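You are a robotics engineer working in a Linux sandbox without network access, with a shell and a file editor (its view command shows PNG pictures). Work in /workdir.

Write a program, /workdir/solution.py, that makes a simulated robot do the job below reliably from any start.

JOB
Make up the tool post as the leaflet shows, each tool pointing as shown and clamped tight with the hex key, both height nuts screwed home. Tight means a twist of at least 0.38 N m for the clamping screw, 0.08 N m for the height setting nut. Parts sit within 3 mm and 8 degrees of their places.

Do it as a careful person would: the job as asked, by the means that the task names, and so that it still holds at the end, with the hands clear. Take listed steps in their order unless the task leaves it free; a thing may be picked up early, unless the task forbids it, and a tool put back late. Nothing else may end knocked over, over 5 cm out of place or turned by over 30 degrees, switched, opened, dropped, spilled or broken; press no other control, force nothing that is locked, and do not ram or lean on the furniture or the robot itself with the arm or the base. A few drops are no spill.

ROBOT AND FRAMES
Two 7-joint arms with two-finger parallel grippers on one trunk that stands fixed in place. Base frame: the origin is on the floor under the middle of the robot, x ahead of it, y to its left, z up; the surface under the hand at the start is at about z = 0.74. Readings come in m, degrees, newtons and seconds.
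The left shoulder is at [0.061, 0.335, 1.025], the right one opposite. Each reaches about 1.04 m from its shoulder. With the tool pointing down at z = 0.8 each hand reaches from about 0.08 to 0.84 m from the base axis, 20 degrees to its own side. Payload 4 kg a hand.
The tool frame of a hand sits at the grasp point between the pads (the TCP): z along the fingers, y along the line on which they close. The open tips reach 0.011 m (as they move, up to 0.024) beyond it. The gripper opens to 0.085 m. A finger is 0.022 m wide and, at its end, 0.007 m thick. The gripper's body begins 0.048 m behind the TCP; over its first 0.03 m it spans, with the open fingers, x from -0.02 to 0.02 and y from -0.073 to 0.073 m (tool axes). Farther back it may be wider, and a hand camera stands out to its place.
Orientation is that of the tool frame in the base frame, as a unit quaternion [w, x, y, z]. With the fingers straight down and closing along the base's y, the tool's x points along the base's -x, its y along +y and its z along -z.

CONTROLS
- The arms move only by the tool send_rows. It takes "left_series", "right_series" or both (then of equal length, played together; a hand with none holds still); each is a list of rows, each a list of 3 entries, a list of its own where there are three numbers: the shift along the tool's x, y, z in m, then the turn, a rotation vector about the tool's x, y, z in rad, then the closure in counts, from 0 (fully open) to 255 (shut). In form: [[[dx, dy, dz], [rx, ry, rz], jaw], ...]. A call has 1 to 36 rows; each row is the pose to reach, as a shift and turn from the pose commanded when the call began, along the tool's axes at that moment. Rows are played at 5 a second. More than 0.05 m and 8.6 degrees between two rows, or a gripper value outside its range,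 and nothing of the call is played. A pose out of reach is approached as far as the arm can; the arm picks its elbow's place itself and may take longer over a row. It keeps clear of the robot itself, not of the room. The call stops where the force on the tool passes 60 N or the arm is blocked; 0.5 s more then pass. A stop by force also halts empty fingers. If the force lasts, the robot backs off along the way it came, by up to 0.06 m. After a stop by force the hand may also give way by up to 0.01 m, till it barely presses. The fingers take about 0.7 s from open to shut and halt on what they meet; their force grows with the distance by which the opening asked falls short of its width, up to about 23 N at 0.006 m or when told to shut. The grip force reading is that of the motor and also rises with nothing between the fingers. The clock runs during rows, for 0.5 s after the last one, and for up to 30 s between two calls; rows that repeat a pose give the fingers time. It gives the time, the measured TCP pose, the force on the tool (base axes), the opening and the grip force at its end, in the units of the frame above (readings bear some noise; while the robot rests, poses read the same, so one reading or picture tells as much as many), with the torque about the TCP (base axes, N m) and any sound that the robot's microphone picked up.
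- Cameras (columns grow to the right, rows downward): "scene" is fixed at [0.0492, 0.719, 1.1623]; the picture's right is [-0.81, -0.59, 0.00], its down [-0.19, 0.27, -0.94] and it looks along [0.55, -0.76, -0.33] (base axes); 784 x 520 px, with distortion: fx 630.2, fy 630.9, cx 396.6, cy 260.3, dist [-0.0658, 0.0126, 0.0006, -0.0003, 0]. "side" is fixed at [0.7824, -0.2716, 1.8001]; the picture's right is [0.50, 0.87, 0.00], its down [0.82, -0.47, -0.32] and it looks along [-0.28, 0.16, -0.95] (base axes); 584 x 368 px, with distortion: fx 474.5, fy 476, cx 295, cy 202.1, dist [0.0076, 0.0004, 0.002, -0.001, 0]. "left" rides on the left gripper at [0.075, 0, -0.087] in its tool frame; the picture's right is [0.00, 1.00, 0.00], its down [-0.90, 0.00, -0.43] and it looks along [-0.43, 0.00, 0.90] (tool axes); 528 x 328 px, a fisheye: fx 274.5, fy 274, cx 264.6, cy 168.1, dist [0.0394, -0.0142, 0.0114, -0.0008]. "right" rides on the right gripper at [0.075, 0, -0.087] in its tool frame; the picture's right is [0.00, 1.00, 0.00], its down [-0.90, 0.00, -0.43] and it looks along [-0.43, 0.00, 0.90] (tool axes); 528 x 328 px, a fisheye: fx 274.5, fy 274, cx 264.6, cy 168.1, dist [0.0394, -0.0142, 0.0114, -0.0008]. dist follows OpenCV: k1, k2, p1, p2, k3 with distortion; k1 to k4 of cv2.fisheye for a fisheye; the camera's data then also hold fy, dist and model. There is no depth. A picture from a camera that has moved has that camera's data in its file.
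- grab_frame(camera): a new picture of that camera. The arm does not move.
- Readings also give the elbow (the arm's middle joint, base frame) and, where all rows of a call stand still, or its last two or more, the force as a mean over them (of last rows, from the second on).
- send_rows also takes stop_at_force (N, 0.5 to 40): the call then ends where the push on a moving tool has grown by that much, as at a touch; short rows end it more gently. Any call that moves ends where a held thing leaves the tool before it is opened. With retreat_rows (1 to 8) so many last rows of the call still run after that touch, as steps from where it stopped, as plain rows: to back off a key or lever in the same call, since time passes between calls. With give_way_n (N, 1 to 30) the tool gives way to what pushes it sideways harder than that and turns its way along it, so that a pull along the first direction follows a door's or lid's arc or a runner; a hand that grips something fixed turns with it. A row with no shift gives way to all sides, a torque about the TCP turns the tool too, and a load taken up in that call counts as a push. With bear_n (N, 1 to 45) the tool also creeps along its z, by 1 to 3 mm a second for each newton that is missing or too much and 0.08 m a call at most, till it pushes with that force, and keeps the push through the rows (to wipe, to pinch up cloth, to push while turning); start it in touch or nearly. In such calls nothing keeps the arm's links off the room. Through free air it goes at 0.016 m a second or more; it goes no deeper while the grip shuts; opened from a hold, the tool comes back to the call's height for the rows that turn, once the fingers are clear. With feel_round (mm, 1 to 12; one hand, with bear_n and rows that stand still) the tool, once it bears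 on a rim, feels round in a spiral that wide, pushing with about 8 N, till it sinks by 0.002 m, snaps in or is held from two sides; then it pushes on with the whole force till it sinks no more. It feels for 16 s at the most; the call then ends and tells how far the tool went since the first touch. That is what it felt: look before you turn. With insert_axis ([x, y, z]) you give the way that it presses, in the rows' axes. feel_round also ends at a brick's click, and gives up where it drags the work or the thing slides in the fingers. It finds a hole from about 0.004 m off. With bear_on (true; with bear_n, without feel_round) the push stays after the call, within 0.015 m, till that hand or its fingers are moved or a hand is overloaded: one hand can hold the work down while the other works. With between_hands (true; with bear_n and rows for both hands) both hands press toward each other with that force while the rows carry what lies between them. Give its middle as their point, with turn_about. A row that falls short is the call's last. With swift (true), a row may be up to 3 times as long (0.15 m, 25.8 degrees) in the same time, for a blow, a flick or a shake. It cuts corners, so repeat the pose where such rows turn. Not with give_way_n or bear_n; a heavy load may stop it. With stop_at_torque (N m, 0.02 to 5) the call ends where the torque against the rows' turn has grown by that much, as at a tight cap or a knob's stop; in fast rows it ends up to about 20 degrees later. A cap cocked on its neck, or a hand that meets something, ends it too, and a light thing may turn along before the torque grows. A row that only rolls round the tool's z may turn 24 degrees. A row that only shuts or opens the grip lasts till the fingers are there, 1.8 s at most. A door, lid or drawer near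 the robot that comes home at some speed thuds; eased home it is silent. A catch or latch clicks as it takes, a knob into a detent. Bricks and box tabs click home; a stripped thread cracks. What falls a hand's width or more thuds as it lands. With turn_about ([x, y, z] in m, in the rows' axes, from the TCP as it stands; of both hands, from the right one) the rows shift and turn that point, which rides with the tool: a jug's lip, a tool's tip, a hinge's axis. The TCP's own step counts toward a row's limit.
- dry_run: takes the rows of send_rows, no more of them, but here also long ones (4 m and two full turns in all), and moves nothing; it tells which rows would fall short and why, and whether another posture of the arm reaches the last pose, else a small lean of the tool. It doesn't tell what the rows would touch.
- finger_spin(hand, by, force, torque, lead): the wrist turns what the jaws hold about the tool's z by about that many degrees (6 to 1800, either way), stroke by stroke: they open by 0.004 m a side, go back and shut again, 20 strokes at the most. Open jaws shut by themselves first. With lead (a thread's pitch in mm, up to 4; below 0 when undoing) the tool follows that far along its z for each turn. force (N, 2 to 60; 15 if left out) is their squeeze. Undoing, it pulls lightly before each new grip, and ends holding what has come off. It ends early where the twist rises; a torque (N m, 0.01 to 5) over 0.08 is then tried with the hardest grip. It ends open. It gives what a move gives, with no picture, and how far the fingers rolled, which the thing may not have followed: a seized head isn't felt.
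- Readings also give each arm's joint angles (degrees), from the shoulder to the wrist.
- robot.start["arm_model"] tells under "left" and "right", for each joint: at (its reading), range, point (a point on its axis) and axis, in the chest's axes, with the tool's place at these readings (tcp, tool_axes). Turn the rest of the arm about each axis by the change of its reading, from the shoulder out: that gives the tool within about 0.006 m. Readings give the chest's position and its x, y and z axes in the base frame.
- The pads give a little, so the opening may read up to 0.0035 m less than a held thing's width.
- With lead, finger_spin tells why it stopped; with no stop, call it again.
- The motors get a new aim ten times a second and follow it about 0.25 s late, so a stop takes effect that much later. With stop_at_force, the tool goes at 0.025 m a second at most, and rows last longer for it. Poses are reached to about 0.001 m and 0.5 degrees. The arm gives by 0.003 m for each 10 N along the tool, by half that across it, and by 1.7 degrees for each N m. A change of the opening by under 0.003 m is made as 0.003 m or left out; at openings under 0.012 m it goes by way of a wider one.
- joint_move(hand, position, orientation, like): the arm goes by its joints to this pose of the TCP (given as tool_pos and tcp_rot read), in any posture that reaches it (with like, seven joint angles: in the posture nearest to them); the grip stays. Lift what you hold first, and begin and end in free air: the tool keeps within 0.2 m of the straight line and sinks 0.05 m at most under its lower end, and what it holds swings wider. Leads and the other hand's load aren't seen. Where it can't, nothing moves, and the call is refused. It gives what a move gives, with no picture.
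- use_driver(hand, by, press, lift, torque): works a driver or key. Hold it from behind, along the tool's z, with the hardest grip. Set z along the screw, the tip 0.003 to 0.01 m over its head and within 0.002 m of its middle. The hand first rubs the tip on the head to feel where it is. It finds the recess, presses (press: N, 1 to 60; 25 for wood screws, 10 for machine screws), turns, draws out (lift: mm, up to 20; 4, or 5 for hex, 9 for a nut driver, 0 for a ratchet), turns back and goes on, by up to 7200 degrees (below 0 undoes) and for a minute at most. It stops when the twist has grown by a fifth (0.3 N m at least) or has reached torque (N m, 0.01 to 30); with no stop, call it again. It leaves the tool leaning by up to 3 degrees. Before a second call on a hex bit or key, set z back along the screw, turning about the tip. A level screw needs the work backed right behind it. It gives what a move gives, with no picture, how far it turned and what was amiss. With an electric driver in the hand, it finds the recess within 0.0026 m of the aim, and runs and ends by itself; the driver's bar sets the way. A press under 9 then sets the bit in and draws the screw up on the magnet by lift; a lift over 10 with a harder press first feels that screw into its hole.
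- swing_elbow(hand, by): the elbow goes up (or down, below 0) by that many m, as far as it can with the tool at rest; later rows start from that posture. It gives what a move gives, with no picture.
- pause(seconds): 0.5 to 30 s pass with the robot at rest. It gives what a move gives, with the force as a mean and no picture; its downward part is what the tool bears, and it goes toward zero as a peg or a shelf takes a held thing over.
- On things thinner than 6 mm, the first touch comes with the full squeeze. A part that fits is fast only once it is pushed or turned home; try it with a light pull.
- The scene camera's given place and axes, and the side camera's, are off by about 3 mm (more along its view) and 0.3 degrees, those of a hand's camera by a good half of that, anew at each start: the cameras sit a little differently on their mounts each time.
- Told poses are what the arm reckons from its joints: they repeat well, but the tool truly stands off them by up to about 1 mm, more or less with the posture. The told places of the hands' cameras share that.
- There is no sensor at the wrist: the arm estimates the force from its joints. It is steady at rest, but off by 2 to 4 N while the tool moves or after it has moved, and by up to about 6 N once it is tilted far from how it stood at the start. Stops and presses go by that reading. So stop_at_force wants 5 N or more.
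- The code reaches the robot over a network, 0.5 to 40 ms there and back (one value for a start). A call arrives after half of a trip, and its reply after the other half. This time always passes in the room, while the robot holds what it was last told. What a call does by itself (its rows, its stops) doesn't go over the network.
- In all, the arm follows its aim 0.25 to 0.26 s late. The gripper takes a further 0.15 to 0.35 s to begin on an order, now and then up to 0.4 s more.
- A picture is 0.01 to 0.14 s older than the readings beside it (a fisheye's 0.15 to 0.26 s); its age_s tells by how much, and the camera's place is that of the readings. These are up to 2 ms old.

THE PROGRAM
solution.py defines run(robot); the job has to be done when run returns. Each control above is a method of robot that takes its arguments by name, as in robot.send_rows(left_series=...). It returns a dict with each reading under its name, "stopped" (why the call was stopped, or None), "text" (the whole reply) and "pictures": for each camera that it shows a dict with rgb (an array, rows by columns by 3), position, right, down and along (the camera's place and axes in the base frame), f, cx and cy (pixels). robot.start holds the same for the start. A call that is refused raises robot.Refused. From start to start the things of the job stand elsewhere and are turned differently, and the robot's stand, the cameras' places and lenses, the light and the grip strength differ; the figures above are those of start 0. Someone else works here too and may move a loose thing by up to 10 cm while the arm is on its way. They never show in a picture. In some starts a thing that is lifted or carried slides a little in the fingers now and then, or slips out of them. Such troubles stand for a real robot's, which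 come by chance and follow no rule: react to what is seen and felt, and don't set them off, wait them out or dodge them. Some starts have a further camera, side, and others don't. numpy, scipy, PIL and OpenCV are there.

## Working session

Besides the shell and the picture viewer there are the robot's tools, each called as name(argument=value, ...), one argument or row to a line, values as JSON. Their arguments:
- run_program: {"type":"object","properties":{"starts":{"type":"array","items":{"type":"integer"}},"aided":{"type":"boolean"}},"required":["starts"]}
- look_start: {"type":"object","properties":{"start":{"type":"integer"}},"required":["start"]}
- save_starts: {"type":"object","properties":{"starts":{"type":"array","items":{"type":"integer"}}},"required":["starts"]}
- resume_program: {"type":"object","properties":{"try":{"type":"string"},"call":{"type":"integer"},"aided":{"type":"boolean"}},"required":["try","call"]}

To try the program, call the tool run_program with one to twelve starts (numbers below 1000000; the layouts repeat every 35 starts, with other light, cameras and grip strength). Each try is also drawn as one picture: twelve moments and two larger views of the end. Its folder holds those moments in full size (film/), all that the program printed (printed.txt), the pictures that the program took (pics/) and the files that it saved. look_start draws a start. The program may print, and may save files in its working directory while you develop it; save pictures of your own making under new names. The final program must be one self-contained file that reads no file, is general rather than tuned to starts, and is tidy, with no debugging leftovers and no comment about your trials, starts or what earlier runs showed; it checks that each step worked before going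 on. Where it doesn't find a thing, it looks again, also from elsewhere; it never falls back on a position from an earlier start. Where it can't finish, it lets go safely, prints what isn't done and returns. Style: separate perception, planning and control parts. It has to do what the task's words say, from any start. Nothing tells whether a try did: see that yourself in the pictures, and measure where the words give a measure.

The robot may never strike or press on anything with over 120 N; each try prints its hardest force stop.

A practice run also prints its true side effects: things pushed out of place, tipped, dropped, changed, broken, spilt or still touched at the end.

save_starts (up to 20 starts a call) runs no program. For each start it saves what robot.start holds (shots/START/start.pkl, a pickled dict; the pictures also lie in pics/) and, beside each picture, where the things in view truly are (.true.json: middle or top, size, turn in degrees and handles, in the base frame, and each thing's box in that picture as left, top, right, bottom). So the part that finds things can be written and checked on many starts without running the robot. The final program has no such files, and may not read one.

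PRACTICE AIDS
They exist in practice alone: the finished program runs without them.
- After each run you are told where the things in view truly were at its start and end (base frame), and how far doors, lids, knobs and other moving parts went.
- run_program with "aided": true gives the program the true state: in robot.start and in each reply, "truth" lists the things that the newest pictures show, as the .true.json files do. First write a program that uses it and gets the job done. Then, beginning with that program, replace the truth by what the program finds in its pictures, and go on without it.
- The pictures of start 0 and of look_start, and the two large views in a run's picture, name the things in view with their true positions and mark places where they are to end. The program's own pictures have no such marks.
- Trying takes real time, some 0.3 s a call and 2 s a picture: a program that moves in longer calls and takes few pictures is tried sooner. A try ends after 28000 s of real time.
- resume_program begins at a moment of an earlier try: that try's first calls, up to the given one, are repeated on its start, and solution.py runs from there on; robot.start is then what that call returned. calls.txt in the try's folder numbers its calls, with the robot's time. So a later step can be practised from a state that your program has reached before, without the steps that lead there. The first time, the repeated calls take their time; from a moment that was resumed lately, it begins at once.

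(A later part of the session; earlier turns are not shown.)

```bash
cd /workdir && cat src/46_plan.py src/72_handling.py
```

```text
def grip_sites(kind, T):
    """Where two fingers can pinch a part that lies at a pose: a point, the line of closing and the width."""
    if kind is KEYS:
        bars = [*[(z * Z, Z) for z in range(8, 78, 6)], *[(91.7 * Z + x * X, X) for x in (16, 26)]]
        return [(point, rot(along, roll) @ unit(np.cross(T[2, :3] + 1e-6, along)), 6.5) for point, along in bars
                for roll in ((0, -25, 25) if abs(T[2, :3] @ along) < 0.7 else range(0, 180, 30))]
    sites = {}
    for twin, grasp in itertools.product(inverse(T) @ labellings(kind, T), GRASPS[kind]):
        point, closing = apply(twin, grasp.point) / MM, twin[:3, :3] @ grasp.T[:3, 1]
        roughly = (*np.round(point / 5), *np.round(np.outer(closing, closing).ravel(), 1))
        sites[roughly] = point, closing, grasp.width / MM
    return list(sites.values())


def makeshift_grasps(kind, T):
    """All kinds of holds on a part that lies at a pose, also mere nips with a corner of the pads."""
    pads = [(0, 2), (0, 4), (0, 6.5), (0, 11), (6, 4), (8.5, 2), (-6, 4), (-8.5, 2)]
    for point, closing, width in grip_sites(kind, T):
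        slope = T[2, :3] @ closing
        if abs(slope) < 0.5:
            off_middle = np.linalg.norm(np.cross(point * MM - kind.shape.middle, T[2, :3]))
            yield from pinches(point, closing, unit(slope * closing - T[2, :3]), width,
                               [(pitch, *pad) for pitch in range(-60, 61, 15) for pad in pads],
                               3 * abs(slope) + 30 * off_middle)


def labellings(kind, T):
    """The poses that stand for the same lie of a part; those of a turned part start with its y axis level."""
    if kind.tints is not SILVER:
        return T @ np.array(kind.twins)
    if kind.round or abs(T[2, 2]) < 0.8:
        T = T @ pose(rotation=rot(Z, heading(T[2, :3])))
    return T @ np.array([pose(rotation=rot(Z, a)) for a in range(0, 360, 30 if kind.round else 60)])


@functools.cache
def hands_apart(first, second):
    """Whether two hands can hold a part at once in these grasps, and each can come and go."""
    points = thin(np.vstack(hand_points(round(first.width / MM) + 14)), 0.006)
    shape = hand_shape(round(second.width / MM) + 14)
    return all(shape.depth(apply(pose(b * Z) @ inverse(second.T) @ first.T @ pose(-a * Z), points)).min() > 0.006
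               for a, b in ((0, 0), (0.03, 0), (0, 0.03), (0.06, 0), (0, 0.06)))


def meeting(giver, first, taker, second, terrain):
    """The cost of a hand-over, and the pose at which the part goes most easily from one grasp to the other."""
    if not hands_apart(first, second):
        return np.inf, None
    across = giver.sign * (second.T - first.T)[:3, 2]
    middle = (first.T + second.T)[:3, 3] / 2
    angles = np.array(list(itertools.product(range(0, 360, 15), (0, -20, 20), (0, -25, 25))))
    rotations = Rotation.from_euler('yxz', angles, degrees=True).as_matrix() @ frame(Y, X) @ frame(across, [3, 5, 7]).T
    poses = np.array([pose([terrain.front + 0.11, 0, terrain.bench + 0.22] - R @ middle, R) for R in rotations])
    costs = (angles[:, 1:] ** 2).sum(1) / 2000
    for arm, grasp in ((giver, first), (taker, second)):
        tools = poses @ grasp.T
        costs = costs + arm.reach.strain(tools) + arm.reach.strain(tools @ pose(-0.06 * Z))
        costs[(tools[:, 2, 2] > 0.05) | (arm.sign * tools[:, 1, 2] > -0.3)] = np.inf
    hands = np.vstack([apply(grasp.T, hand_points(round(grasp.width / MM) + 14)[1]) for grasp in (first, second)])
    for k in np.argsort(costs)[:40]:
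        if terrain.gap(apply(poses[k], hands), 12) > 0.025:
            return costs[k], poses[k]
    return np.inf, None


class Goal:
    """Poses at any of which a part is wanted, and the grasps that may bring it there, with their leads.

    It comes by way of a place shifted by `via`, and with the given arm, if any.
    """

    def __init__(self, places, leads, via=0.025 * Z, arm=None):
        self.places, self.leads, self.via, self.arm = places, leads, via, arm


def fitting_leads(kind):
    return {grasp: grasp.lead for grasp in GRASPS[kind] if grasp.lead is not None}


def resting_leads(kind):
    return dict.fromkeys(GRASPS[kind], np.eye(4))


Step = collections.namedtuple('Step', 'action arm grasp T')


class Planner:
    """The cheapest chain of picking, putting down and handing over that takes a part to its goal.

    The graph's nodes are holds (an arm and a grasp) and stands (the part's pose now, its places, and its rests). Its
    edges start with hopeful costs, and are checked for room only once a shortest path runs over them.
    """

    PUT, PASS = 5.0, 6.0

    def __init__(self, arms, terrain, part, goal, rests):
        self.terrain, self.kind, self.goal, self.failures = terrain, part.kind, goal, part.failures
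        self.holds = [(arm, grasp) for arm in arms for grasp in GRASPS[part.kind]]
        self.stands = [part.T, *goal.places, *rests]
        self.first_spot = 1 + len(goal.places)
        self.twins = np.array([labellings(part.kind, T) for T in self.stands])
        self.twins[1:self.first_spot] = np.array(goal.places)[:, None]
        self.strains = np.array([self._strains(arm, grasp) for arm, grasp in self.holds])
        holder = next((arm for arm in arms if arm.held is part), None)
        self.source = self.holds.index((holder, holder.grasp)) if holder else len(self.holds)
        self.checked = {}

    def _tools(self, grasp, stand):
        lead = self.goal.leads.get(grasp, np.eye(4)) if 0 < stand < self.first_spot else np.eye(4)
        return self.twins[stand] @ lead @ grasp.T

    def _strains(self, arm, grasp):
        tools = self.twins @ grasp.T
        tools[1:self.first_spot] = [self._tools(grasp, stand) for stand in range(1, self.first_spot)]
        possible = (tools[..., 2, 2] < -0.1) & (abs(tools[..., 2, 1]) < 0.55)
        possible &= self.twins[..., 2, 2] > (0.85 if grasp.hanging else -2)
        possible[1:self.first_spot, 1:] = False
        possible[1:self.first_spot] &= grasp in self.goal.leads and self.goal.arm in (None, arm)
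        possible[self.first_spot:] &= tools[self.first_spot:, :, 2, 2] < -0.45
        before = tools.copy()
        before[..., :3, 3] += 0.035 * Z
        before[1:self.first_spot, :, :3, 3] += self.goal.via - 0.035 * Z
        strains = np.full(possible.shape, np.inf)
        strains[possible] = (np.maximum(arm.reach.strain(tools[possible]), arm.reach.strain(before[possible]))
                             + 2 * abs(tools[possible][:, 2, 1]))
        return strains

    def _check_stand(self, hold, stand):
        grasp, tools, best = self.holds[hold][1], self._tools(self.holds[hold][1], stand), (np.inf, None)
        for twin in np.argsort(self.strains[hold, stand]):
            if self.strains[hold, stand, twin] < best[0]:
                cost = (self.strains[hold, stand, twin]
                        + self.terrain.crowding(tools[twin], grasp.width, grasp.width + SLACK))
                best = min(best, (cost, self.twins[stand, twin]), key=lambda item: item[0])
        return best

    def _may_pass(self, first, second):
        return (first[0] is not second[0] and np.linalg.norm(first[1].point - second[1].point) > 0.04
                and first[1].T[:3, 2] @ second[1].T[:3, 2] < 0.6 and self.kind in (TOOLS, KEYS))

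    def solve(self):
        """The steps; none if there is no way."""
        n, m = len(self.holds), len(self.stands)
        tolls, extras = np.full((2, n + m, n + m), np.inf)
        tolls[n:, :n] = [0.01 + grasp.cost + 3 * self.failures[grasp] for _, grasp in self.holds]
        tolls[n + 1:n + self.first_spot] = np.inf
        tolls[:n, n + 1:] = np.where(np.arange(1, m) < self.first_spot, 0.01, self.PUT)
        tolls[:n, :n] = [[self.PASS + b[1].cost if self._may_pass(a, b) else np.inf for b in self.holds]
                         for a in self.holds]
        extras[:n, n:], extras[n:, :n], extras[:n, :n] = self.strains.min(2), self.strains.min(2).T, 0
        for hold, stand in np.argwhere(np.isfinite(extras[:n, n:n + self.first_spot])):
            self._check(hold, n + stand, extras)
        for _ in range(1500):
            costs, before = csgraph.dijkstra(csgraph.csgraph_from_dense(tolls + extras, null_value=np.inf),
                                             indices=self.source, return_predecessors=True)
            path = [n + 1 + costs[n + 1:n + self.first_spot].argmin()]
            if np.isinf(costs[path[0]]):
                break
            while path[0] != self.source:
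                path.insert(0, before[path[0]])
            edges = list(zip(path, path[1:]))
            if not sum(self._check(*sorted(edge), extras) for edge in edges):
                return [self._step(*edge) for edge in edges]
        return []

    def _check(self, hold, other, extras):
        """Find the true cost of an edge; tells whether that was still to do."""
        if (hold, other) in self.checked:
            return False
        n = len(self.holds)
        cost, self.checked[hold, other] = (self._check_stand(hold, other - n) if other >= n else
                                           meeting(*self.holds[hold], *self.holds[other], self.terrain))
        extras[hold, other] = extras[other, hold] = cost
        return True

    def _step(self, source, target):
        n = len(self.holds)
        action = 'pick' if source >= n else 'pass' if target < n else 'place' if target < n + self.first_spot else 'put'
        arm, grasp = self.holds[target if target < n else source]
        return Step(action, arm, grasp, self.checked[tuple(sorted((source, target)))])


def plan_makeshift(arms, part, terrain):
    """The best way to get hold of a part at all, only to put it down in the open; None if there is none."""
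    grasps = list(makeshift_grasps(part.kind, part.T))
    if not grasps:
        return None
    tools = part.T @ np.array([grasp.T for grasp in grasps])
    above = tools.copy()
    above[:, 2, 3] += 0.035
    costs = np.array([grasp.cost + sum(count for failed, count in part.failures.items()
                                       if np.linalg.norm(failed.point - grasp.point) < 0.01) for grasp in grasps])
    costs = np.array([costs + np.maximum(arm.reach.strain(tools), arm.reach.strain(above)) for arm in arms])
    best = (np.inf, None)
    for side, k in zip(*np.unravel_index(np.argsort(costs, None), costs.shape)):
        grasp = grasps[k]
        if costs[side, k] >= best[0]:
            break
        cost = costs[side, k] + terrain.crowding(tools[k], grasp.width, grasp.width + SLACK)
        if cost < best[0] and comes_free(part, grasp):
            best = cost, Step('pick', arms[side], grasp, part.T)
    return best[1]


def comes_free(part, grasp):
    """Whether the open hand clears the part itself, on its way down to a grasp."""
    points, up = np.vstack(hand_points(round((grasp.width + SLACK) / MM))), -downhill(part.T @ grasp.T)
    points = apply(part.T @ grasp.T, points)
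    return all(part.depth(points + height * up).min() > 0.001 for height in (0, 0.01, 0.02, 0.03))


def plan_set_down(arm, terrain, spots):
    """A pose of the tool that has the held part on one of the spots, as flat as can be and easy to pick up again."""
    part, load, choices = arm.held, load_of(arm), []
    ring = np.array([radius * level(a) + 0.05 * Z for radius in (0.06, 0.09, 0.12) for a in range(0, 360, 20)])
    tilts = [rot(Y, pitch) @ rot(X, roll) @ DOWN for pitch in range(-60, 61, 15) for roll in (0, -20, 20)]
    for spot in spots:
        hemmed, brink = terrain.gap(spot + ring, 0) < 0, spot[0] < terrain.front + 0.08
        again = np.linalg.norm((spot - part.middle)[:2]) < 0.05
        drawbacks = 3 * hemmed + 3 * brink + 2 * again + min(arm.reach.strain(pose(spot + 0.04 * X, DOWN)), 4)
        for tilt in (arm.T[:3, :3], *tilts):
            middle = tilt @ apply(arm.grip, part.shape.middle)
            height = middle[2] - (load @ tilt[2]).min()
            lowered = pose(spot + (height + 0.002) * Z - middle, tilt)
            poses = [turned(lowered, rot(Z, yaw), spot) for yaw in range(0, 360, 30)]
            strains = arm.reach.strain(poses) + arm.reach.strain([shifted(T, 0.03 * Z) for T in poses])
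            choices += zip(drawbacks + height / 0.004 + angle(tilt[2], arm.T[2, :3]) / 60 + strains, poses)
    choices = sorted((choice for choice in choices if np.isfinite(choice[0])), key=lambda choice: choice[0])[:150]
    costs = [cost + min(terrain.crowding(T, arm.width + 0.014), 20) for cost, T in choices]
    return choices[np.argmin(costs)][1] if choices else None


def push_ways(part, terrain, skin, floor):
    """The ways to slide a part well behind the bench's front edge: each shift, and the room that it gains."""
    core = np.maximum(skin - 0.0015 * unit(skin - part.middle), floor * Z - X - Y)
    if part.kind in (TOOLS, KEYS) and not terrain.covered(core).all():
        core = core[~terrain.covered(core)]
    room = cv2.distanceTransform((terrain.top < floor + 0.003).astype(np.uint8), cv2.DIST_L2, 5).clip(0, 30)
    brink = min(terrain.front + 0.03, skin[:, 0].min())
    for way in map(level, range(0, 360, 15)):
        ends = list(itertools.takewhile(
            lambda d: terrain.gap(core + d * way, 0) > -0.002 and (skin + d * way)[:, 0].min() > brink,
            np.arange(0.004, 0.05, 0.004)))[2:]
        rooms = [terrain.read(room, skin + d * way) for d in ends]
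        gains = [r.min() + r.mean() + 50 * d for r, d in zip(rooms, ends)]
        if ends:
            yield (ends[np.argmax(gains)] + 0.004) * way, max(gains)


def plan_push(arms, part, terrain, whole):
    """A short push with the shut fingers that brings a part into the open and within reach; None if there is none.

    The terrain is given without the part and with it. Gives the arm, where it starts, the shift, and whether the
    fingers have to drag the part by its top, for want of room beside it.
    """
    skin = apply(part.T, part.shape.skin)
    floor = max(skin[:, 2].min(), np.percentile(terrain.read(terrain.top, skin), 25))
    crown = skin[skin[:, 2] > skin[:, 2].max() - MM].mean(0)
    leans = [0 * X, *(lean * level(a) for lean in (0.45, 0.75) for a in range(0, 360, 45))]
    best = (np.inf, None)

    def beyond_reach(point):
        return max(0.0, min(np.linalg.norm((point - arm.reach.shoulder)[:2]) for arm in arms) - 0.66)

    for shift, gain in push_ways(part, terrain, skin, floor):
        gain += 600 * (beyond_reach(part.middle) - beyond_reach(part.middle + shift))
        way, across = unit(shift), unit(np.cross(Z, shift))
        back = (skin[abs((skin - part.middle) @ across) < 0.008] @ way).min()
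        for yaw, lean in itertools.product(range(0, 360, 90), leans):
            R = spin(lean) @ rot(Z, heading(way) + yaw) @ DOWN
            points = hand_points(0)[0] @ R.T
            points = points[points[:, 2] < points[:, 2].min() + 0.003]
            beside = pose((back - 0.004 - (points @ way).max()) * way + (floor + 0.002 - points[:, 2].min()) * Z
                          + (part.middle - points.mean(0)) @ across * across, R)
            upon = pose(crown + 0.002 * Z - points[points[:, 2] < points[:, 2].min() + MM].mean(0), R)
            for arm, (start, drag) in itertools.product(arms, ((beside, False), (upon, True))):
                path = [shifted(start, t * shift) for t in np.linspace(0, 1, 5)]
                cost = (arm.reach.strain([shifted(start, 0.035 * Z), *path]).max() + np.linalg.norm(lean) + 4 * drag
                        - gain / 4)
                if cost < best[0]:
                    cost += (terrain if drag else whole).crowding(start, 0.0)
                    cost += max(terrain.crowding(T, 0.0) for T in path)
                    best = min(best, (cost, (arm, start, shift, drag)), key=lambda item: item[0])
    return best[1]


class Porter(Scout):
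    """Fetching parts: picking, putting down, and handing over."""

    def gauge(self, arm, *views):
        """Measure how the part sits in the fingers, and notice if it has slid.

        A hand's own camera sees a long part edge on, and cannot tell that; the other hand's can.
        """
        part, views = arm.held, views or [arm.look()]
        across = views[0].arm is not arm
        others = self.world.bodies([part]) + [Body(hand_shape(round(arm.width / MM)), arm.T)] * across
        held = (part, arm.T, arm.grasp, arm.first_grip, views, others)
        best = gauge_grip(*held, (1.2, 0.7, 1.0), 1.5) if across else gauge_grip(*held)
        if best.match < 0.65 and (across or part.kind not in (TOOLS, KEYS)):
            slid = gauge_slide(*held)
            note('slid?', best.match, slid.match)
            if slid.match > best.match + 0.12:
                best, arm.first_grip = slid, inverse(arm.T) @ slid.T
        change = inverse(arm.T) @ best.T @ inverse(arm.grip)    # dev
        note('gauge', (apply(change, apply(arm.grip, part.shape.middle)) - apply(arm.grip, part.shape.middle)) / MM, np.degrees(rotvec(change[:3, :3])), best.match, view=views[0], bodies=[best, *others[-1:]])
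        part.T, part.match, arm.grip = best.T, best.match, inverse(arm.T) @ best.T

    def pick(self, arm, part, grasp):
        """Take a last look from just above, and take the part; for a shallow grasp the fingers go on to a touch."""
        terrain, planned = self.terrain([part]), part.T
        goal = planned @ grasp.T
        slack = min((0.016, 0.011, SLACK),
                    key=lambda s: min(terrain.crowding(goal, grasp.width, grasp.width + s), 9 - s))
        up, deeper = -downhill(goal), 0.002 * grasp.shallow
        part.failures[grasp] += 1
        self.go(arm, shifted(goal, 0.035 * up), grasp.width + slack)
        view, others = arm.look(), self.world.bodies([part])
        views, part.views = [view, *part.views], []
        refine(part, views, others, BENCH)
        refit(part, [view], (0.6, 0.6, 0.1), (0.1, 0.1, 1), others, (4, 2.5, 1.5), slack=0.05)
        part.T = min(labellings(part.kind, part.T), key=lambda T: np.abs(T - planned).sum())
        note('hover', (part.T @ grasp.T - goal)[:3, 3] / MM, part.match, view=view, bodies=[part])
        if part.match < 0.85 * part.kind.seen:
            raise Missing(part)
        left = arm.push(shifted(part.T @ grasp.T, -deeper * up), 7 if deeper else 12, step=0.02)
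        if left > 0.0025 + deeper or not arm.take(part, grasp):
            note('missed', (arm.T - part.T @ grasp.T)[:3, 3] / MM, arm.width / MM, arm.force)
            arm.set_jaw(jaw_for(grasp.width + slack))
            arm.move(0.04 * up)
            raise Trouble(f'the fingers did not get hold of the {part.kind.name}')
        note('took', arm.width / MM, grasp.width / MM, arm.reading('grasp_force'), left / MM - deeper / MM)
        out = terrain.way_out(apply(part.T, part.shape.skin), arm.T[:3, 3]) * (part.kind in (TOOLS, KEYS))
        if out.any():
            arm.move(0.002 * Z + out, step=0.005, stop_at_force=15)
        arm.play([shifted(arm.T, z * MM * Z) for z in (2, 5, 9, 13, 17, 22, 28, 38, 50, 50, 50)])
        self.gauge(arm)
        part.failures[grasp] -= 1

    def put_down(self, arm, T):
        self.go(arm, arm.carrying(shifted(T, 0.025 * Z)))
        self.gauge(arm)
        arm.glide(arm.carrying(shifted(T, 0.006 * Z)), step=0.01)
        arm.push(arm.carrying(shifted(T, -0.5 * MM * Z)), 6, step=0.002)
        arm.held.T = T
        arm.release()
        arm.play([shifted(arm.T, z * MM * Z) for z in (4, 10, 20, 40)])

    def set_down(self, arm):
        """Lower what is held on a free spot by touch alone and let go; it then has to be looked for."""
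        part = arm.held
        T = plan_set_down(arm, self.terrain(), self.free_spots(part))
        if T is None:
            raise Trouble(f'there is no room to put the {part.kind.name} down')
        self.go(arm, shifted(T, 0.028 * Z))
        arm.push(shifted(arm.T, -0.045 * Z), 6)
        arm.release(0.014)
        arm.play([shifted(arm.T, z * MM * Z) for z in (4, 10, 20, 40)])
        part.failures.clear()
        raise Missing(part)

    def hand_over(self, taker, grasp, T):
        giver = self.other(taker)
        part = giver.held
        self.go(giver, giver.carrying(T))
        goal = part.T @ grasp.T
        aside = unit(np.cross(np.cross(goal[:3, 2], giver.T[:3, 2]), goal[:3, 2]))
        taker.travel(shifted(goal @ pose(-0.07 * Z), 0.05 * aside), self.terrain(), grasp.width + 0.03)
        views = [taker.look()]
        taker.glide(goal @ pose(-0.055 * Z), step=0.02, rest=2)
        self.gauge(giver, *views, taker.look())
        taker.set_jaw(jaw_for(grasp.width + 0.014))
        taker.glide(part.T @ grasp.T @ pose(-0.045 * Z), step=0.02)
        if (part.match < part.kind.seen or taker.push(part.T @ grasp.T, 12, step=0.02) > 0.002
                or not taker.take(part, grasp)):
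            taker.set_jaw(jaw_for(grasp.width + 0.014))
            taker.glide(taker.T @ pose(-0.07 * Z), step=0.02)
            raise Trouble(f'the {part.kind.name} could not be handed over')
        note('took', taker.width / MM, grasp.width / MM, taker.force, giver.force)
        giver.release(0.014)
        giver.glide(giver.T @ pose(-0.07 * Z), step=0.02)
        self.gauge(taker)

    def free_spots(self, part, keep_clear=()):
        world = self.world
        terrain = Terrain([*world.obstacles([part]), *keep_clear], BENCH, world.front)
        middle = world.home[:3, 3]
        return terrain.free_spots([world.front, middle[1] - 0.48], middle + [0.1, 0.48, 0], FOOTPRINTS[part.kind], 10)

    def rests_for(self, part, keep_clear=()):
        """Where a part may be put down for a while: the key on its rest, either way up, the others on free spots."""
        if part.kind is KEYS:
            return [self.world.key_home @ turned(np.eye(4), rot(Z, turn), 0.016 * X) for turn in (0, 180)]
        return [shifted(resting(part.shape, rot(Z, yaw) @ rotation, 0), spot)
                for spot in self.free_spots(part, keep_clear)
                for rotation in RESTS[part.kind] for yaw in range(0, 360, 30)]

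    def spare(self, kind, point):
        """The part of a kind that is in a hand, or else the loose one nearest to a point."""
        for search in (lambda: None, self.search_all, self.search_block):
            search()
            parts = [part for part in self.world.parts if part.kind is kind and not part.seat]
            if parts:
                return min(parts, key=lambda part: np.linalg.norm(part.middle - point) + (part in self.loose()))
        raise Trouble(f'no {kind.name} is to be seen')

    def bring(self, part, goal):
        """Get a part into a grasp that can take it to its goal; gives that last step.

        A part with no such way is taken as best can be and laid in the open, or else pushed there.
        """
        for _ in range(10):
            holder = next((arm for arm in self.arms if arm.held is part), None)
            if holder and holder.grasp not in GRASPS[part.kind]:
                self.set_down(holder)
            steps = Planner(self.arms, self.terrain([part]), part, goal, self.rests_for(part)).solve()
            note('plan', part.kind.name, steps=steps)
            step = steps[0] if steps else None
            if holder and not step:
                self.set_down(holder)
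            elif step and step.action == 'place':
                return step
            elif step and step.action == 'pass':
                self.hand_over(step.arm, step.grasp, step.T)
            elif step and step.action == 'put':
                self.put_down(step.arm, step.T)
            elif not part.views:
                self.inspect(step.arm if step else self.arm_near(part.middle), part)
            else:
                self.take_up(part, step)
        raise Trouble(f'the {part.kind.name} did not get into the right grasp')

    def take_up(self, part, step):
        """Pick a part up as planned; after two failures in a makeshift grasp, and after one more push it elsewhere.

        A makeshift grasp also serves for a small part that leans at a slant which the pictures leave in doubt.
        """
        failures, terrain = sum(part.failures.values()), self.terrain([part])
        if failures >= 2 or not step:
            step = plan_makeshift(self.arms, part, terrain) if failures < 3 else None
            note('makeshift', step and (step.arm.side, step.grasp.point / MM, (step.T @ step.grasp.T)[:3, 2], step.grasp.cost))
        elif part.kind in SMALL and part.match < 0.6 and flat_pose(part, self.world.bodies([part]), BENCH) is None:
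            step = plan_makeshift(self.arms, part, terrain) or step
            note('askew', step.grasp in GRASPS[part.kind])
        if not step:
            self.push_free(part)
        part.T = step.T
        self.pick(step.arm, part, step.grasp)

    def push_free(self, part):
        """Push a part that the fingers cannot get at into the open; it then has to be looked for again."""
        part.failures.clear()
        push = plan_push(self.arms, part, self.terrain([part]), self.terrain())
        if push and not socketed(part.T, self.world.fixtures):
            arm, start, shift, drag = push
            self.go(arm, shifted(start, 0.035 * Z), 0.0)
            arrived = arm.push(start, 8, step=0.01) < 0.004
            if arrived and drag:
                arm.play([shifted(arm.T, t * shift) for t in np.linspace(-0.4, 1, 20).clip(0)], bear_n=4)
            elif arrived:
                arm.push(shifted(arm.T, shift), 10)
                arm.move(-0.003 * unit(shift))
            note('pushed', drag, shift / MM, (arm.T - start)[:3, 3] / MM)
            arm.move(0.04 * Z)
        raise Missing(part)

    def lay_aside(self, part, keep_clear=()):
        step = self.bring(part, Goal(self.rests_for(part, keep_clear), resting_leads(part.kind)))
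        self.put_down(step.arm, step.T)

    def upright(self, arm, tips, width, yaws=range(0, 360, 15), but=()):
        """The easiest pose that has the fingers straight down with their tips at a point."""
        poses = [pose(tips + tip_reach(width / MM) * MM * Z, rot(Z, yaw) @ DOWN) for yaw in yaws]
        terrain = self.terrain(but)
        costs = arm.reach.strain(poses) + abs(arm.reach.posture(poses)[2] - arm.roll) / 400
        return poses[np.argmin(costs + [min(terrain.crowding(T, width), 9) for T in poses])]

    def feel_height(self, arm, top, force=8):
        """Press the shut fingers on a spot of the tool post; tells by how much it stands higher than it should.

        The arm misjudges its own height a little, so what seems off is compared with the top of the block.
        """
        error = self.touch(arm, top, force)
        if 0.0012 < abs(error) < 0.005:
            x, y, _ = np.sign(apply(inverse(self.world.block.T), top) - 0.01 * X)
            corner = apply(self.world.block.T, np.array([29 * x, 29 * y, BLOCK_TOP]) * MM)
            error -= np.clip(self.touch(arm, corner, force), -0.003, 0.003)
        return error

    def touch(self, arm, top, force):
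        goal = self.upright(arm, top + 0.014 * Z, 0)
        self.go(arm, goal, 0.0)
        arm.push(shifted(goal, -0.019 * Z), force, step=0.003)
        error = arm.T[2, 3] - goal[2, 3] + 0.014
        note('height', error / MM, arm.force)
        arm.glide(goal, step=0.01)
        return error
```

```bash
cd /workdir && cat src/80_fitting.py src/90_job.py
```

```text
# ======================================================================================================
# The job
# ======================================================================================================

class Seat:
    """A part's place in the block's frame, as the leaflet shows it; a turn by `period` degrees leaves it the same."""

    def __init__(self, kind, side, position, yaw=0, period=360):
        self.kind, self.side = kind, side
        self.poses = [pose(np.array(position) * MM, rot(Z, yaw + more)) for more in range(0, 360, period)]
        self.T = self.poses[0]
        row = '' if kind is not SCREWS else 'far ' if position[0] > 0 else 'near '
        self.name = f'the {row}{"left" if side > 0 else "right"} {kind.name}'


# Of two screws, that one comes first whose turning drags the tool against the back of its slot.
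SEATS = [*[Seat(PLUNGERS, side, (0, side * 41, 46), -90 * side) for side in BOTH],
         *[Seat(SPINDLES, side, (0, side * 21, 48), 30, 60) for side in BOTH],
         *[Seat(HOLDERS, side, (0, side * 60, 30.3), 90 * side) for side in BOTH],
         *[Seat(TOOLS, side, (side * 8, side * 67.3, 39), 90 - 90 * side) for side in BOTH],
         *[Seat(SCREWS, side, (x, side * 68.5, 52), 0, 30) for side in BOTH for x in (-26 * side, 26 * side)],
         *[Seat(NUTS, side, (0, side * 56, 76.5), 0, 30) for side in BOTH]]
SPINDLE_SEATS, SCREW_SEATS = ([seat for seat in SEATS if seat.kind is kind] for kind in (SPINDLES, SCREWS))

HOLDER_TOP = 30.3 + HOLDER_HEIGHT
SCREW_SINK, NUT_SINK, THREAD = 0.0075, 0.0073, 1.25    # how far each runs down its thread; the pitch in millimetres


class Fitter(Porter):
    """Putting each kind of part in its seat."""

    def place(self, seat):
        return self.world.block.T @ seat.T

    def fetch(self, seat, via, leads=None, height=0.0):
        """Get hold of a part for a seat; gives the arm, and the pose in the block's frame that the part is to take."""
        part = self.spare(seat.kind, self.place(seat)[:3, 3] + seat.side * 0.2 * Y)
        block = self.world.block.T
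        places = [shifted(block @ T, height * Z) for T in seat.poses]
        step = self.bring(part, Goal(places, leads or fitting_leads(seat.kind), block[:3, :3] @ via))
        return step.arm, shifted(inverse(block) @ step.T, -height * Z)

    def line_up(self, arm, T):
        """Bring the held part to a pose in the block's frame, and take a last look at both."""
        self.go(arm, arm.carrying(self.world.block.T @ T))
        view = arm.look()
        self.sight(view)
        self.gauge(arm, view)

    def insert(self, arm, T, out, mouth, depth, spiral, play=0.0015):
        """Slide the held part towards the pose T, against the direction `out` (both in the block's frame).

        It meets its hole at the distance `mouth` from there, and has to get to the distance `depth`.
        """
        self.line_up(arm, shifted(T, (mouth + 0.009) * out))
        place, out = self.world.block.T @ T, self.world.block.T[:3, :3] @ out
        start = arm.carrying(shifted(place, (mouth + 0.003) * out))
        arm.glide(start, step=0.005, rest=2)

        def short():
            return (arm.held.T - place)[:3, 3] @ out - depth

        arm.move(-short() * out, step=0.003, stop_at_force=7)
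        note('insert', (inverse(self.world.block.T) @ arm.held.T)[:3, 3] / MM, short() / MM)
        for _ in range(2):
            if short() > play:
                arm.play([arm.T] * 10, bear_n=8, feel_round=spiral, insert_axis=(-out @ arm.T[:3, :3]).tolist())
                note('felt', (inverse(self.world.block.T) @ arm.held.T)[:3, 3] / MM, short() / MM)
            if short() > play:
                arm.push(shifted(arm.T, -short() * out), 10)
        if short() > play:
            arm.move((mouth + 0.009 - depth - short()) * out, step=0.004)
            raise Trouble(f'the {arm.held.kind.name} did not go in')

    def let_go(self, arm, seat, T, slack=SLACK):
        part = arm.held
        arm.release(slack)
        part.seat, part.T = seat, self.world.block.T @ T
        return part

    def examine(self, arm, part, shift_mm, facing=None, shape=None, spot=None):
        """Look at a fitted part, or at that `shape` of it; gives the view, and how far it lies off its seat."""
        views = self.close_views(arm, part.middle if spot is None else apply(part.T, spot), 1, 0.16, facing)
        if not views:
            raise Trouble(f'the {part.kind.name} cannot be looked at')
        self.sight(views[0])
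        body = Body(shape or part.shape, part.T)
        refit(body, views, shift_mm, 1, self.world.bodies([part]), (6, 4, 2.5, 1.5), slack=0.1)
        part.T, part.match = body.T, body.match
        error = (inverse(self.world.block.T) @ part.T - part.seat.T)[:3, 3]
        note('examine', error / MM, part.match, view=views[0], bodies=[body, *self.world.bodies([part])])
        return views[0], error

    def fitted(self, seat):
        return next((part for part in self.world.parts if part.seat is seat), None)

    def presume_seated(self, part):
        """A part that has left the fingers at its seat may have dropped into it."""
        seat = next((seat for seat in SEATS if seat.kind is part.kind and not self.fitted(seat)), None)
        if seat and not part.seat and np.linalg.norm((part.T - self.place(seat))[:2, 3]) < 0.015:
            part.seat, part.T = seat, self.place(seat)

    def fit_plunger(self, seat):
        out = seat.side * Y
        if not self.fitted(seat):
            arm, T = self.fetch(seat, 0.017 * out)
            self.insert(arm, T, out, 0.02, 0.012, 3, play=0.002)
            arm.push(shifted(arm.T, -0.005 * self.world.block.T[:3, :3] @ out), 6, step=0.002)
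            note('deeper', (inverse(self.world.block.T) @ arm.held.T)[:3, 3] / MM, arm.force)
            self.let_go(arm, seat, T)
            arm.move(self.world.block.T[:3, :3] @ out * 0.022)
        self.press_flush(self.fitted(seat))

    def press_flush(self, plunger):
        """Push a plunger home with the side of the shut fingers, and see that it fills its hole."""
        block, side = self.world.block.T, plunger.seat.side
        out, face = side * block[:3, 1], apply(block, np.array([0, side * 50.9, 48]) * MM)
        arm = self.arm_near(face)
        goal = self.upright(arm, face + 0.032 * out, 0, [heading(out), heading(-out)])
        self.go(arm, goal, 0.0)
        proud = arm.push(shifted(goal, -0.023 * out), 8) - 0.002
        note('flush', proud / MM, arm.force)
        arm.glide(goal, step=0.01)
        plunger.T = self.place(plunger.seat)
        view, _ = self.examine(arm, plunger, 0.3, out)
        warmth = view.sample(view.tint, view.project(apply(plunger.T, PLUNGER_FACE))[None])[0, :, 1].mean()
        note('warmth', warmth)
        if warmth < 0.25:
            raise Missing(plunger)
        if proud > 0.0015:
            raise Trouble('the plunger stands proud')

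    def fit_spindle(self, seat):
        arm = self.arm_near(self.place(seat)[:3, 3])
        if not self.fitted(seat):
            arm, T = self.fetch(seat, 0.035 * Z)
            self.insert(arm, T, Z, 0.0276, arm.grasp.lead[2, 3], 3, play=0.002)
            self.let_go(arm, seat, T)
            arm.move(0.03 * Z)
        spindle = self.fitted(seat)
        view, _ = self.examine(arm, spindle, 1, Z)
        if spindle.match < 0.42:
            raise Missing(spindle)
        if self.fitted(SEATS[-1]) and FORCE: self.square_up(spindle)    # dev
        if abs(find_turn(view, self.place(seat))) > 3.5:
            self.square_up(spindle)

    def square_up(self, spindle):
        """Feel for the flats of a spindle's head, and turn them as the leaflet shows."""
        place = self.place(spindle.seat)
        arm = self.arm_near(place[:3, 3])
        yaws = heading(place[:3, 0]) + np.arange(0, 360, 60)
        square = self.upright(arm, apply(place, 0.037 * Z), 0.021, yaws, [spindle])
        self.go(arm, shifted(square, 0.02 * Z), 0.021)
        arm.push(square, 10)
        for turn in (0, 16, -16, 30, 8, -8, 23, -23):
            arm.glide(turned(square, rot(Z, turn), square[:3, 3]))
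            arm.set_jaw(SHUT)
            on_flats = 0.012 < arm.width < 0.0146
            note('square', turn, arm.width / MM)
            if on_flats:
                arm.glide(square, turn=4, rest=2)
            arm.set_jaw(jaw_for(0.021))
            if on_flats:
                break
        arm.move(0.02 * Z)
        if not on_flats:
            raise Trouble('the spindle could not be turned square')

    def fit_holder(self, seat):
        if not self.fitted(seat):
            arm, T = self.fetch(seat, 0.047 * Z)
            self.insert(arm, T, Z, 0.0457, 0.006, 3, play=0.003)
            self.let_go(arm, seat, T, 0.01)
            arm.move(0.02 * Z)
        stud = apply(self.place(seat), np.array([STUD_X, 0, 55]) * MM)
        height = self.feel_height(self.arm_near(stud), stud, 12)
        if height < -0.003:
            raise Missing(self.fitted(seat))
        if height > 0.002:
            raise Trouble('the holder has not slid home')

    def fit_tool(self, seat):
        if not self.fitted(seat):
            self.slot_tool(seat)
        tool = self.fitted(seat)
        arm = self.arm_near(self.place(seat)[:3, 3])
        beyond = -0.5 * MM
        for play in (0.0022, 0.0025, 0.0028):
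            self.nudge_tool(arm, tool, beyond)
            view, error = self.examine(arm, tool, (2.5, 1.5, 0.3), Z, TOOL_ENDS, INSERT[0])
            note('insert shows', insert_shows(tool, [view], ()))
            if tool.match < 0.3 or insert_shows(tool, [view], ()) < 0:
                raise Missing(tool)
            if np.linalg.norm(error) < play:
                return
            beyond += np.clip(-error[0] - 1.5 * MM, 0, 2 * MM)
        raise Trouble('the tool does not lie in its place')

    def bed_tool(self, arm, T):
        """Press the held tool on its holder's top, which lays it level in the fingers and tells how high it hangs."""
        along = arm.grasp.point[0] * X
        bed = pose(np.array([-30, np.sign(T[1, 3]) * 71, HOLDER_TOP]) * MM, T[:3, :3]) @ pose(-along)
        self.go(arm, self.world.block.T @ shifted(bed, 0.035 * Z) @ arm.grasp.T)
        view = arm.look()
        self.sight(view)
        self.gauge(arm, view)
        bed = self.world.block.T @ bed
        slid = apply(arm.grasp.T @ arm.grip, arm.grasp.point)[0] - along[0]
        arm.glide(shifted(bed @ arm.grasp.T, 0.012 * Z), step=0.008)
        left = arm.push(shifted(bed @ arm.grasp.T, -0.004 * Z), 8, step=0.003)
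        note('bed', left / MM - 4, slid / MM, arm.force)
        rise = arm.T[2, 3] - (bed @ arm.grasp.T)[2, 3]
        arm.grip = arm.first_grip = inverse(arm.grasp.T) @ pose([slid, 0, -rise])
        arm.move(0.004 * Z, step=0.002)
        if not 0.002 < left < 0.009:
            arm.move(0.03 * Z)
            self.lay_aside(arm.held)
            raise Trouble('the tool has slid in the fingers')
        return slid

    def slot_tool(self, seat):
        """Swing a tool sideways into its slot, held towards the end that faces the robot; that end goes in first."""
        end = -seat.side
        leads = {grasp: lead for grasp, lead in fitting_leads(TOOLS).items() if grasp.point[0] * end > 0}
        arm, T = self.fetch(seat, np.array([32, seat.side * 8, 63]) * MM, leads)
        slid = self.bed_tool(arm, T)
        lead = shifted(arm.grasp.lead, slid * X)
        pivot = (0.042 * end - 0.008 - lead[0, 3]) * X

        def aside(out, yaw, rise=0.0):
            swung = shifted(lead @ turned(np.eye(4), rot(Z, -end * yaw), pivot), np.array([0, out, rise]) * MM)
            return arm.carrying(self.world.block.T @ T @ swung)

        width, clear = arm.width, aside(21, 8, 32)
        arm.glide(clear, step=0.008, turn=3)
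        for rise in (0, 0.9, -0.9):
            arm.glide(aside(19, 8, rise), step=0.008, rest=2)
            left = arm.push(aside(9, 8, rise), 9)
            if left < 0.002:
                left = arm.push(aside(-0.3, -0.7, rise), 9)
            note('slot', rise, left / MM, (inverse(self.world.block.T) @ arm.held.T)[:3, 3] / MM, arm.width / MM, arm.force)
            if arm.distance(aside(-0.3, -0.7, rise)) < 0.002 and arm.width < width + 0.0006:
                self.let_go(arm, seat, T @ pose(lead[0, 3] * X))
                arm.move(0.035 * Z)
                return
            arm.glide(aside(19, 8, rise), step=0.005)
        arm.glide(clear, step=0.008)
        raise Trouble('the tool did not go into its slot')

    def nudge_tool(self, arm, tool, beyond):
        """Push a tool along its slot, away from the robot, to its place or a little beyond.

        Its square end is pushed with the shut fingers, steering it against the back of the slot; its point is caught in
        a gap between them.
        """
        block, seat = self.world.block.T, tool.seat
        end, y, gap, steer = (-45.8, 67.8, 0.0, -3) if seat.side > 0 else (-56.8, -67.5, 0.005, 0)
        behind, way = max(0.0, (seat.T - inverse(block) @ tool.T)[0, 3]), block[:3, :3] @ level(steer)
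        edge = block @ pose(np.array([end, y, 44]) * MM + beyond * X, rot(Z, steer) @ rot(Y, -10) @ DOWN)
        edge = edge @ pose(np.array([11, 0, -tip_reach(0)]) * MM)
        goal, back = min([edge, edge @ pose(rotation=rot(Z, 180))], key=arm.reach.strain), -(behind + 0.011) * way
        self.go(arm, shifted(goal, back + 0.02 * Z), gap)
        if arm.push(shifted(goal, back), 10, step=0.01) < 0.003:
            arm.push(goal, 10)
            tool.T = shifted(self.place(seat), (arm.T - goal)[:3, 3] @ block[:3, 0] * block[:3, 0])
        note('nudged', (arm.T - goal)[:3, 3] / MM, arm.force, arm.width / MM)
        arm.play([shifted(arm.T, -0.008 * way + z * Z) for z in (0, 0.01, 0.025)])

    def fit_screw(self, seat):
        height = None
        if not self.fitted(seat):
            arm, T = self.fetch(seat, 0.017 * Z, height=SCREW_SINK + MM)
            self.insert(arm, T, Z, 0.0157, SCREW_SINK - MM, 2.5, play=0.0045)
            self.let_go(arm, seat, T)
            height = SCREW_SINK
        self.run_down(self.fitted(seat), height, 0.0045, lead=1.0)

    def fit_nut(self, seat):
        height = None
        if not self.fitted(seat):
            arm, T = self.fetch(seat, 0.013 * Z, height=NUT_SINK)
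            self.start_nut(arm, T)
            self.let_go(arm, seat, T)
            height = NUT_SINK - MM
        self.run_down(self.fitted(seat), height, 0.007, lead=THREAD, torque=0.17)

    def start_nut(self, arm, T):
        """Set the held nut on its stud and turn it until the thread holds against a light pull."""
        self.line_up(arm, shifted(T, 0.02 * Z))
        place = self.world.block.T @ T
        for _ in range(3):
            goal = arm.carrying(shifted(place, (NUT_SINK + 0.005) * Z))
            arm.glide(goal, step=0.005)
            arm.play([turned(goal, rot(Z, turn), place[:3, 3]) for turn in np.linspace(0, arm.roll + 150, 36)[1:]])
            arm.move(-0.007 * Z, step=0.002, stop_at_force=6)
            start = arm.T
            arm.play([shifted(turned(start, rot(Z, -8 * k), place[:3, 3]),
                              1.3 * MM * max(0.0, 1 - k / 18) * level(50 * k)) for k in range(1, 37)], bear_n=5)
            seated = arm.T
            arm.move(0.004 * Z, step=0.001, stop_at_force=7)
            rise = arm.T[2, 3] - seated[2, 3]
            note('nut', (inverse(self.world.block.T) @ seated @ arm.grip)[:3, 3] / MM, rise / MM, arm.force)
            if rise < 0.003:
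                return
            arm.move(0.012 * Z)
            self.gauge(arm)
        raise Trouble('the nut did not catch its thread')

    def stand_up(self, arm, width):
        """A loose screw leans in its hole; two grips a quarter turn apart set it upright."""
        arm.set_jaw(SHUT)
        arm.set_jaw(jaw_for(width))
        arm.glide(turned(arm.T, rot(arm.T[:3, 2], -math.copysign(90, arm.roll)), arm.T[:3, 3]), rest=1)

    def run_down(self, part, height, depth, **options):
        """Spin a screw or a nut down with the finger tips, `depth` below its top, until it bears.

        `height` is how far it has to go, if that is known.
        """
        length = part.shape.corners[:, 2].max()
        for _ in range(4):
            top, stopped = apply(self.place(part.seat), length * Z), None
            arm = self.arm_near(top)
            if height is not None:
                loose = part.kind is SCREWS and height > 0.006
                width = GRASPS[part.kind][0].width + SLACK * (1 + loose)
                grip = self.upright(arm, top + (height - depth) * Z, width, but=[part])
                there = [a for a in self.arms if angle(a.T[:3, 2], -Z) < 5 and a.distance(grip) < 0.004]
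                if there:
                    arm = there[0]
                else:
                    self.go(arm, shifted(grip, 0.02 * Z), width)
                    self.sight(arm.look())
                    top, before = apply(self.place(part.seat), length * Z), top
                    arm.push(shifted(grip, top - before), 8)
                if loose:
                    self.stand_up(arm, width)
                stopped = next(filter(None, (arm.twirl(1500, **options) for _ in range(4))), None)
                arm.move(0.02 * Z)
            height = self.feel_height(arm, top)
            if height < -0.003:
                raise Missing(part)
            slipped_off = part.kind is SCREWS and 'shut on nothing' in (stopped or '') and height < 0.0008
            if slipped_off or stopped and 'nothing' not in stopped and height < 0.0015:
                part.snug = True
                return
        raise Trouble(f'the {part.kind.name} did not run down its thread')


class Job(Mover):
    """The leaflet's steps in their order, each tried again when it goes wrong."""

    def steps(self):
        fit = {PLUNGERS: self.fit_plunger, SPINDLES: self.fit_spindle, HOLDERS: self.fit_holder, TOOLS: self.fit_tool,
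               SCREWS: self.fit_screw, NUTS: self.fit_nut}
        fitting = [(f'fit {seat.name}', functools.partial(fit[seat.kind], seat)) for seat in SEATS]
        return [('find the things', self.survey), ('draw the block within reach', self.draw_in), *fitting[:-2],
                *[(f'tighten {seat.name}', functools.partial(self.tighten, seat)) for seat in SCREW_SEATS],
                ('put the key back', self.return_key), *fitting[-2:],
                *[(f'check {seat.name}', functools.partial(self.fit_spindle, seat)) for seat in SPINDLE_SEATS],
                ('put the block back', self.push_back)]

    def attempt(self, name, action, tries=10):
        """Tells whether the action got done."""
        trouble = None
        for failures in range(tries):
            note('STEP', name, failures, job=self)
            try:
                if trouble:
                    self.recover(trouble, failures)
                action()
                return True
            except Trouble as error:
                print(f'{name}: {error}')
                trouble = error
        return False

    def recover(self, trouble, failures):
        if isinstance(trouble, Missing):
            self.presume_seated(trouble.part)
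            self.look_for(trouble.part, failures > 1)
        elif failures % 2 == 0 and self.world.home is not None:
            self.empty_hands()
            if failures % 4 == 0:
                self.search_all()

    def empty_hands(self):
        """Put down what is held; where that fails, it may not sit in the fingers as it is thought to."""
        try:
            for arm in self.arms:
                if arm.held and arm.held.kind is KEYS:
                    self.return_key()
                elif arm.held:
                    self.lay_aside(arm.held)
        except Trouble:
            for arm in self.arms:
                if arm.held:
                    self.set_down(arm)
            raise

    def let_be(self):
        """Put down whatever is held, see that the block is in its place, and take both hands away."""
        if any(arm.held for arm in self.arms):
            self.attempt('put down what is held', self.empty_hands, 2)
        if self.world.home is not None and not any(arm.held for arm in self.arms):
            self.attempt('leave the block in its place', self.push_back, 1)
        for arm in self.arms:
            self.attempt(f'take the {arm.side} hand away', functools.partial(self.park, arm), 2)

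    def carry_out(self):
        steps = self.steps()
        steps = steps[getattr(self, 'first', 0):]    # dev
        while steps and self.attempt(*steps[0]):
            steps.pop(0)
        self.let_be()
        print('Not done: ' + ', '.join(name for name, _ in steps) if steps else 'The tool post is made up.')


def run(robot):
    Job(robot).carry_out()
```

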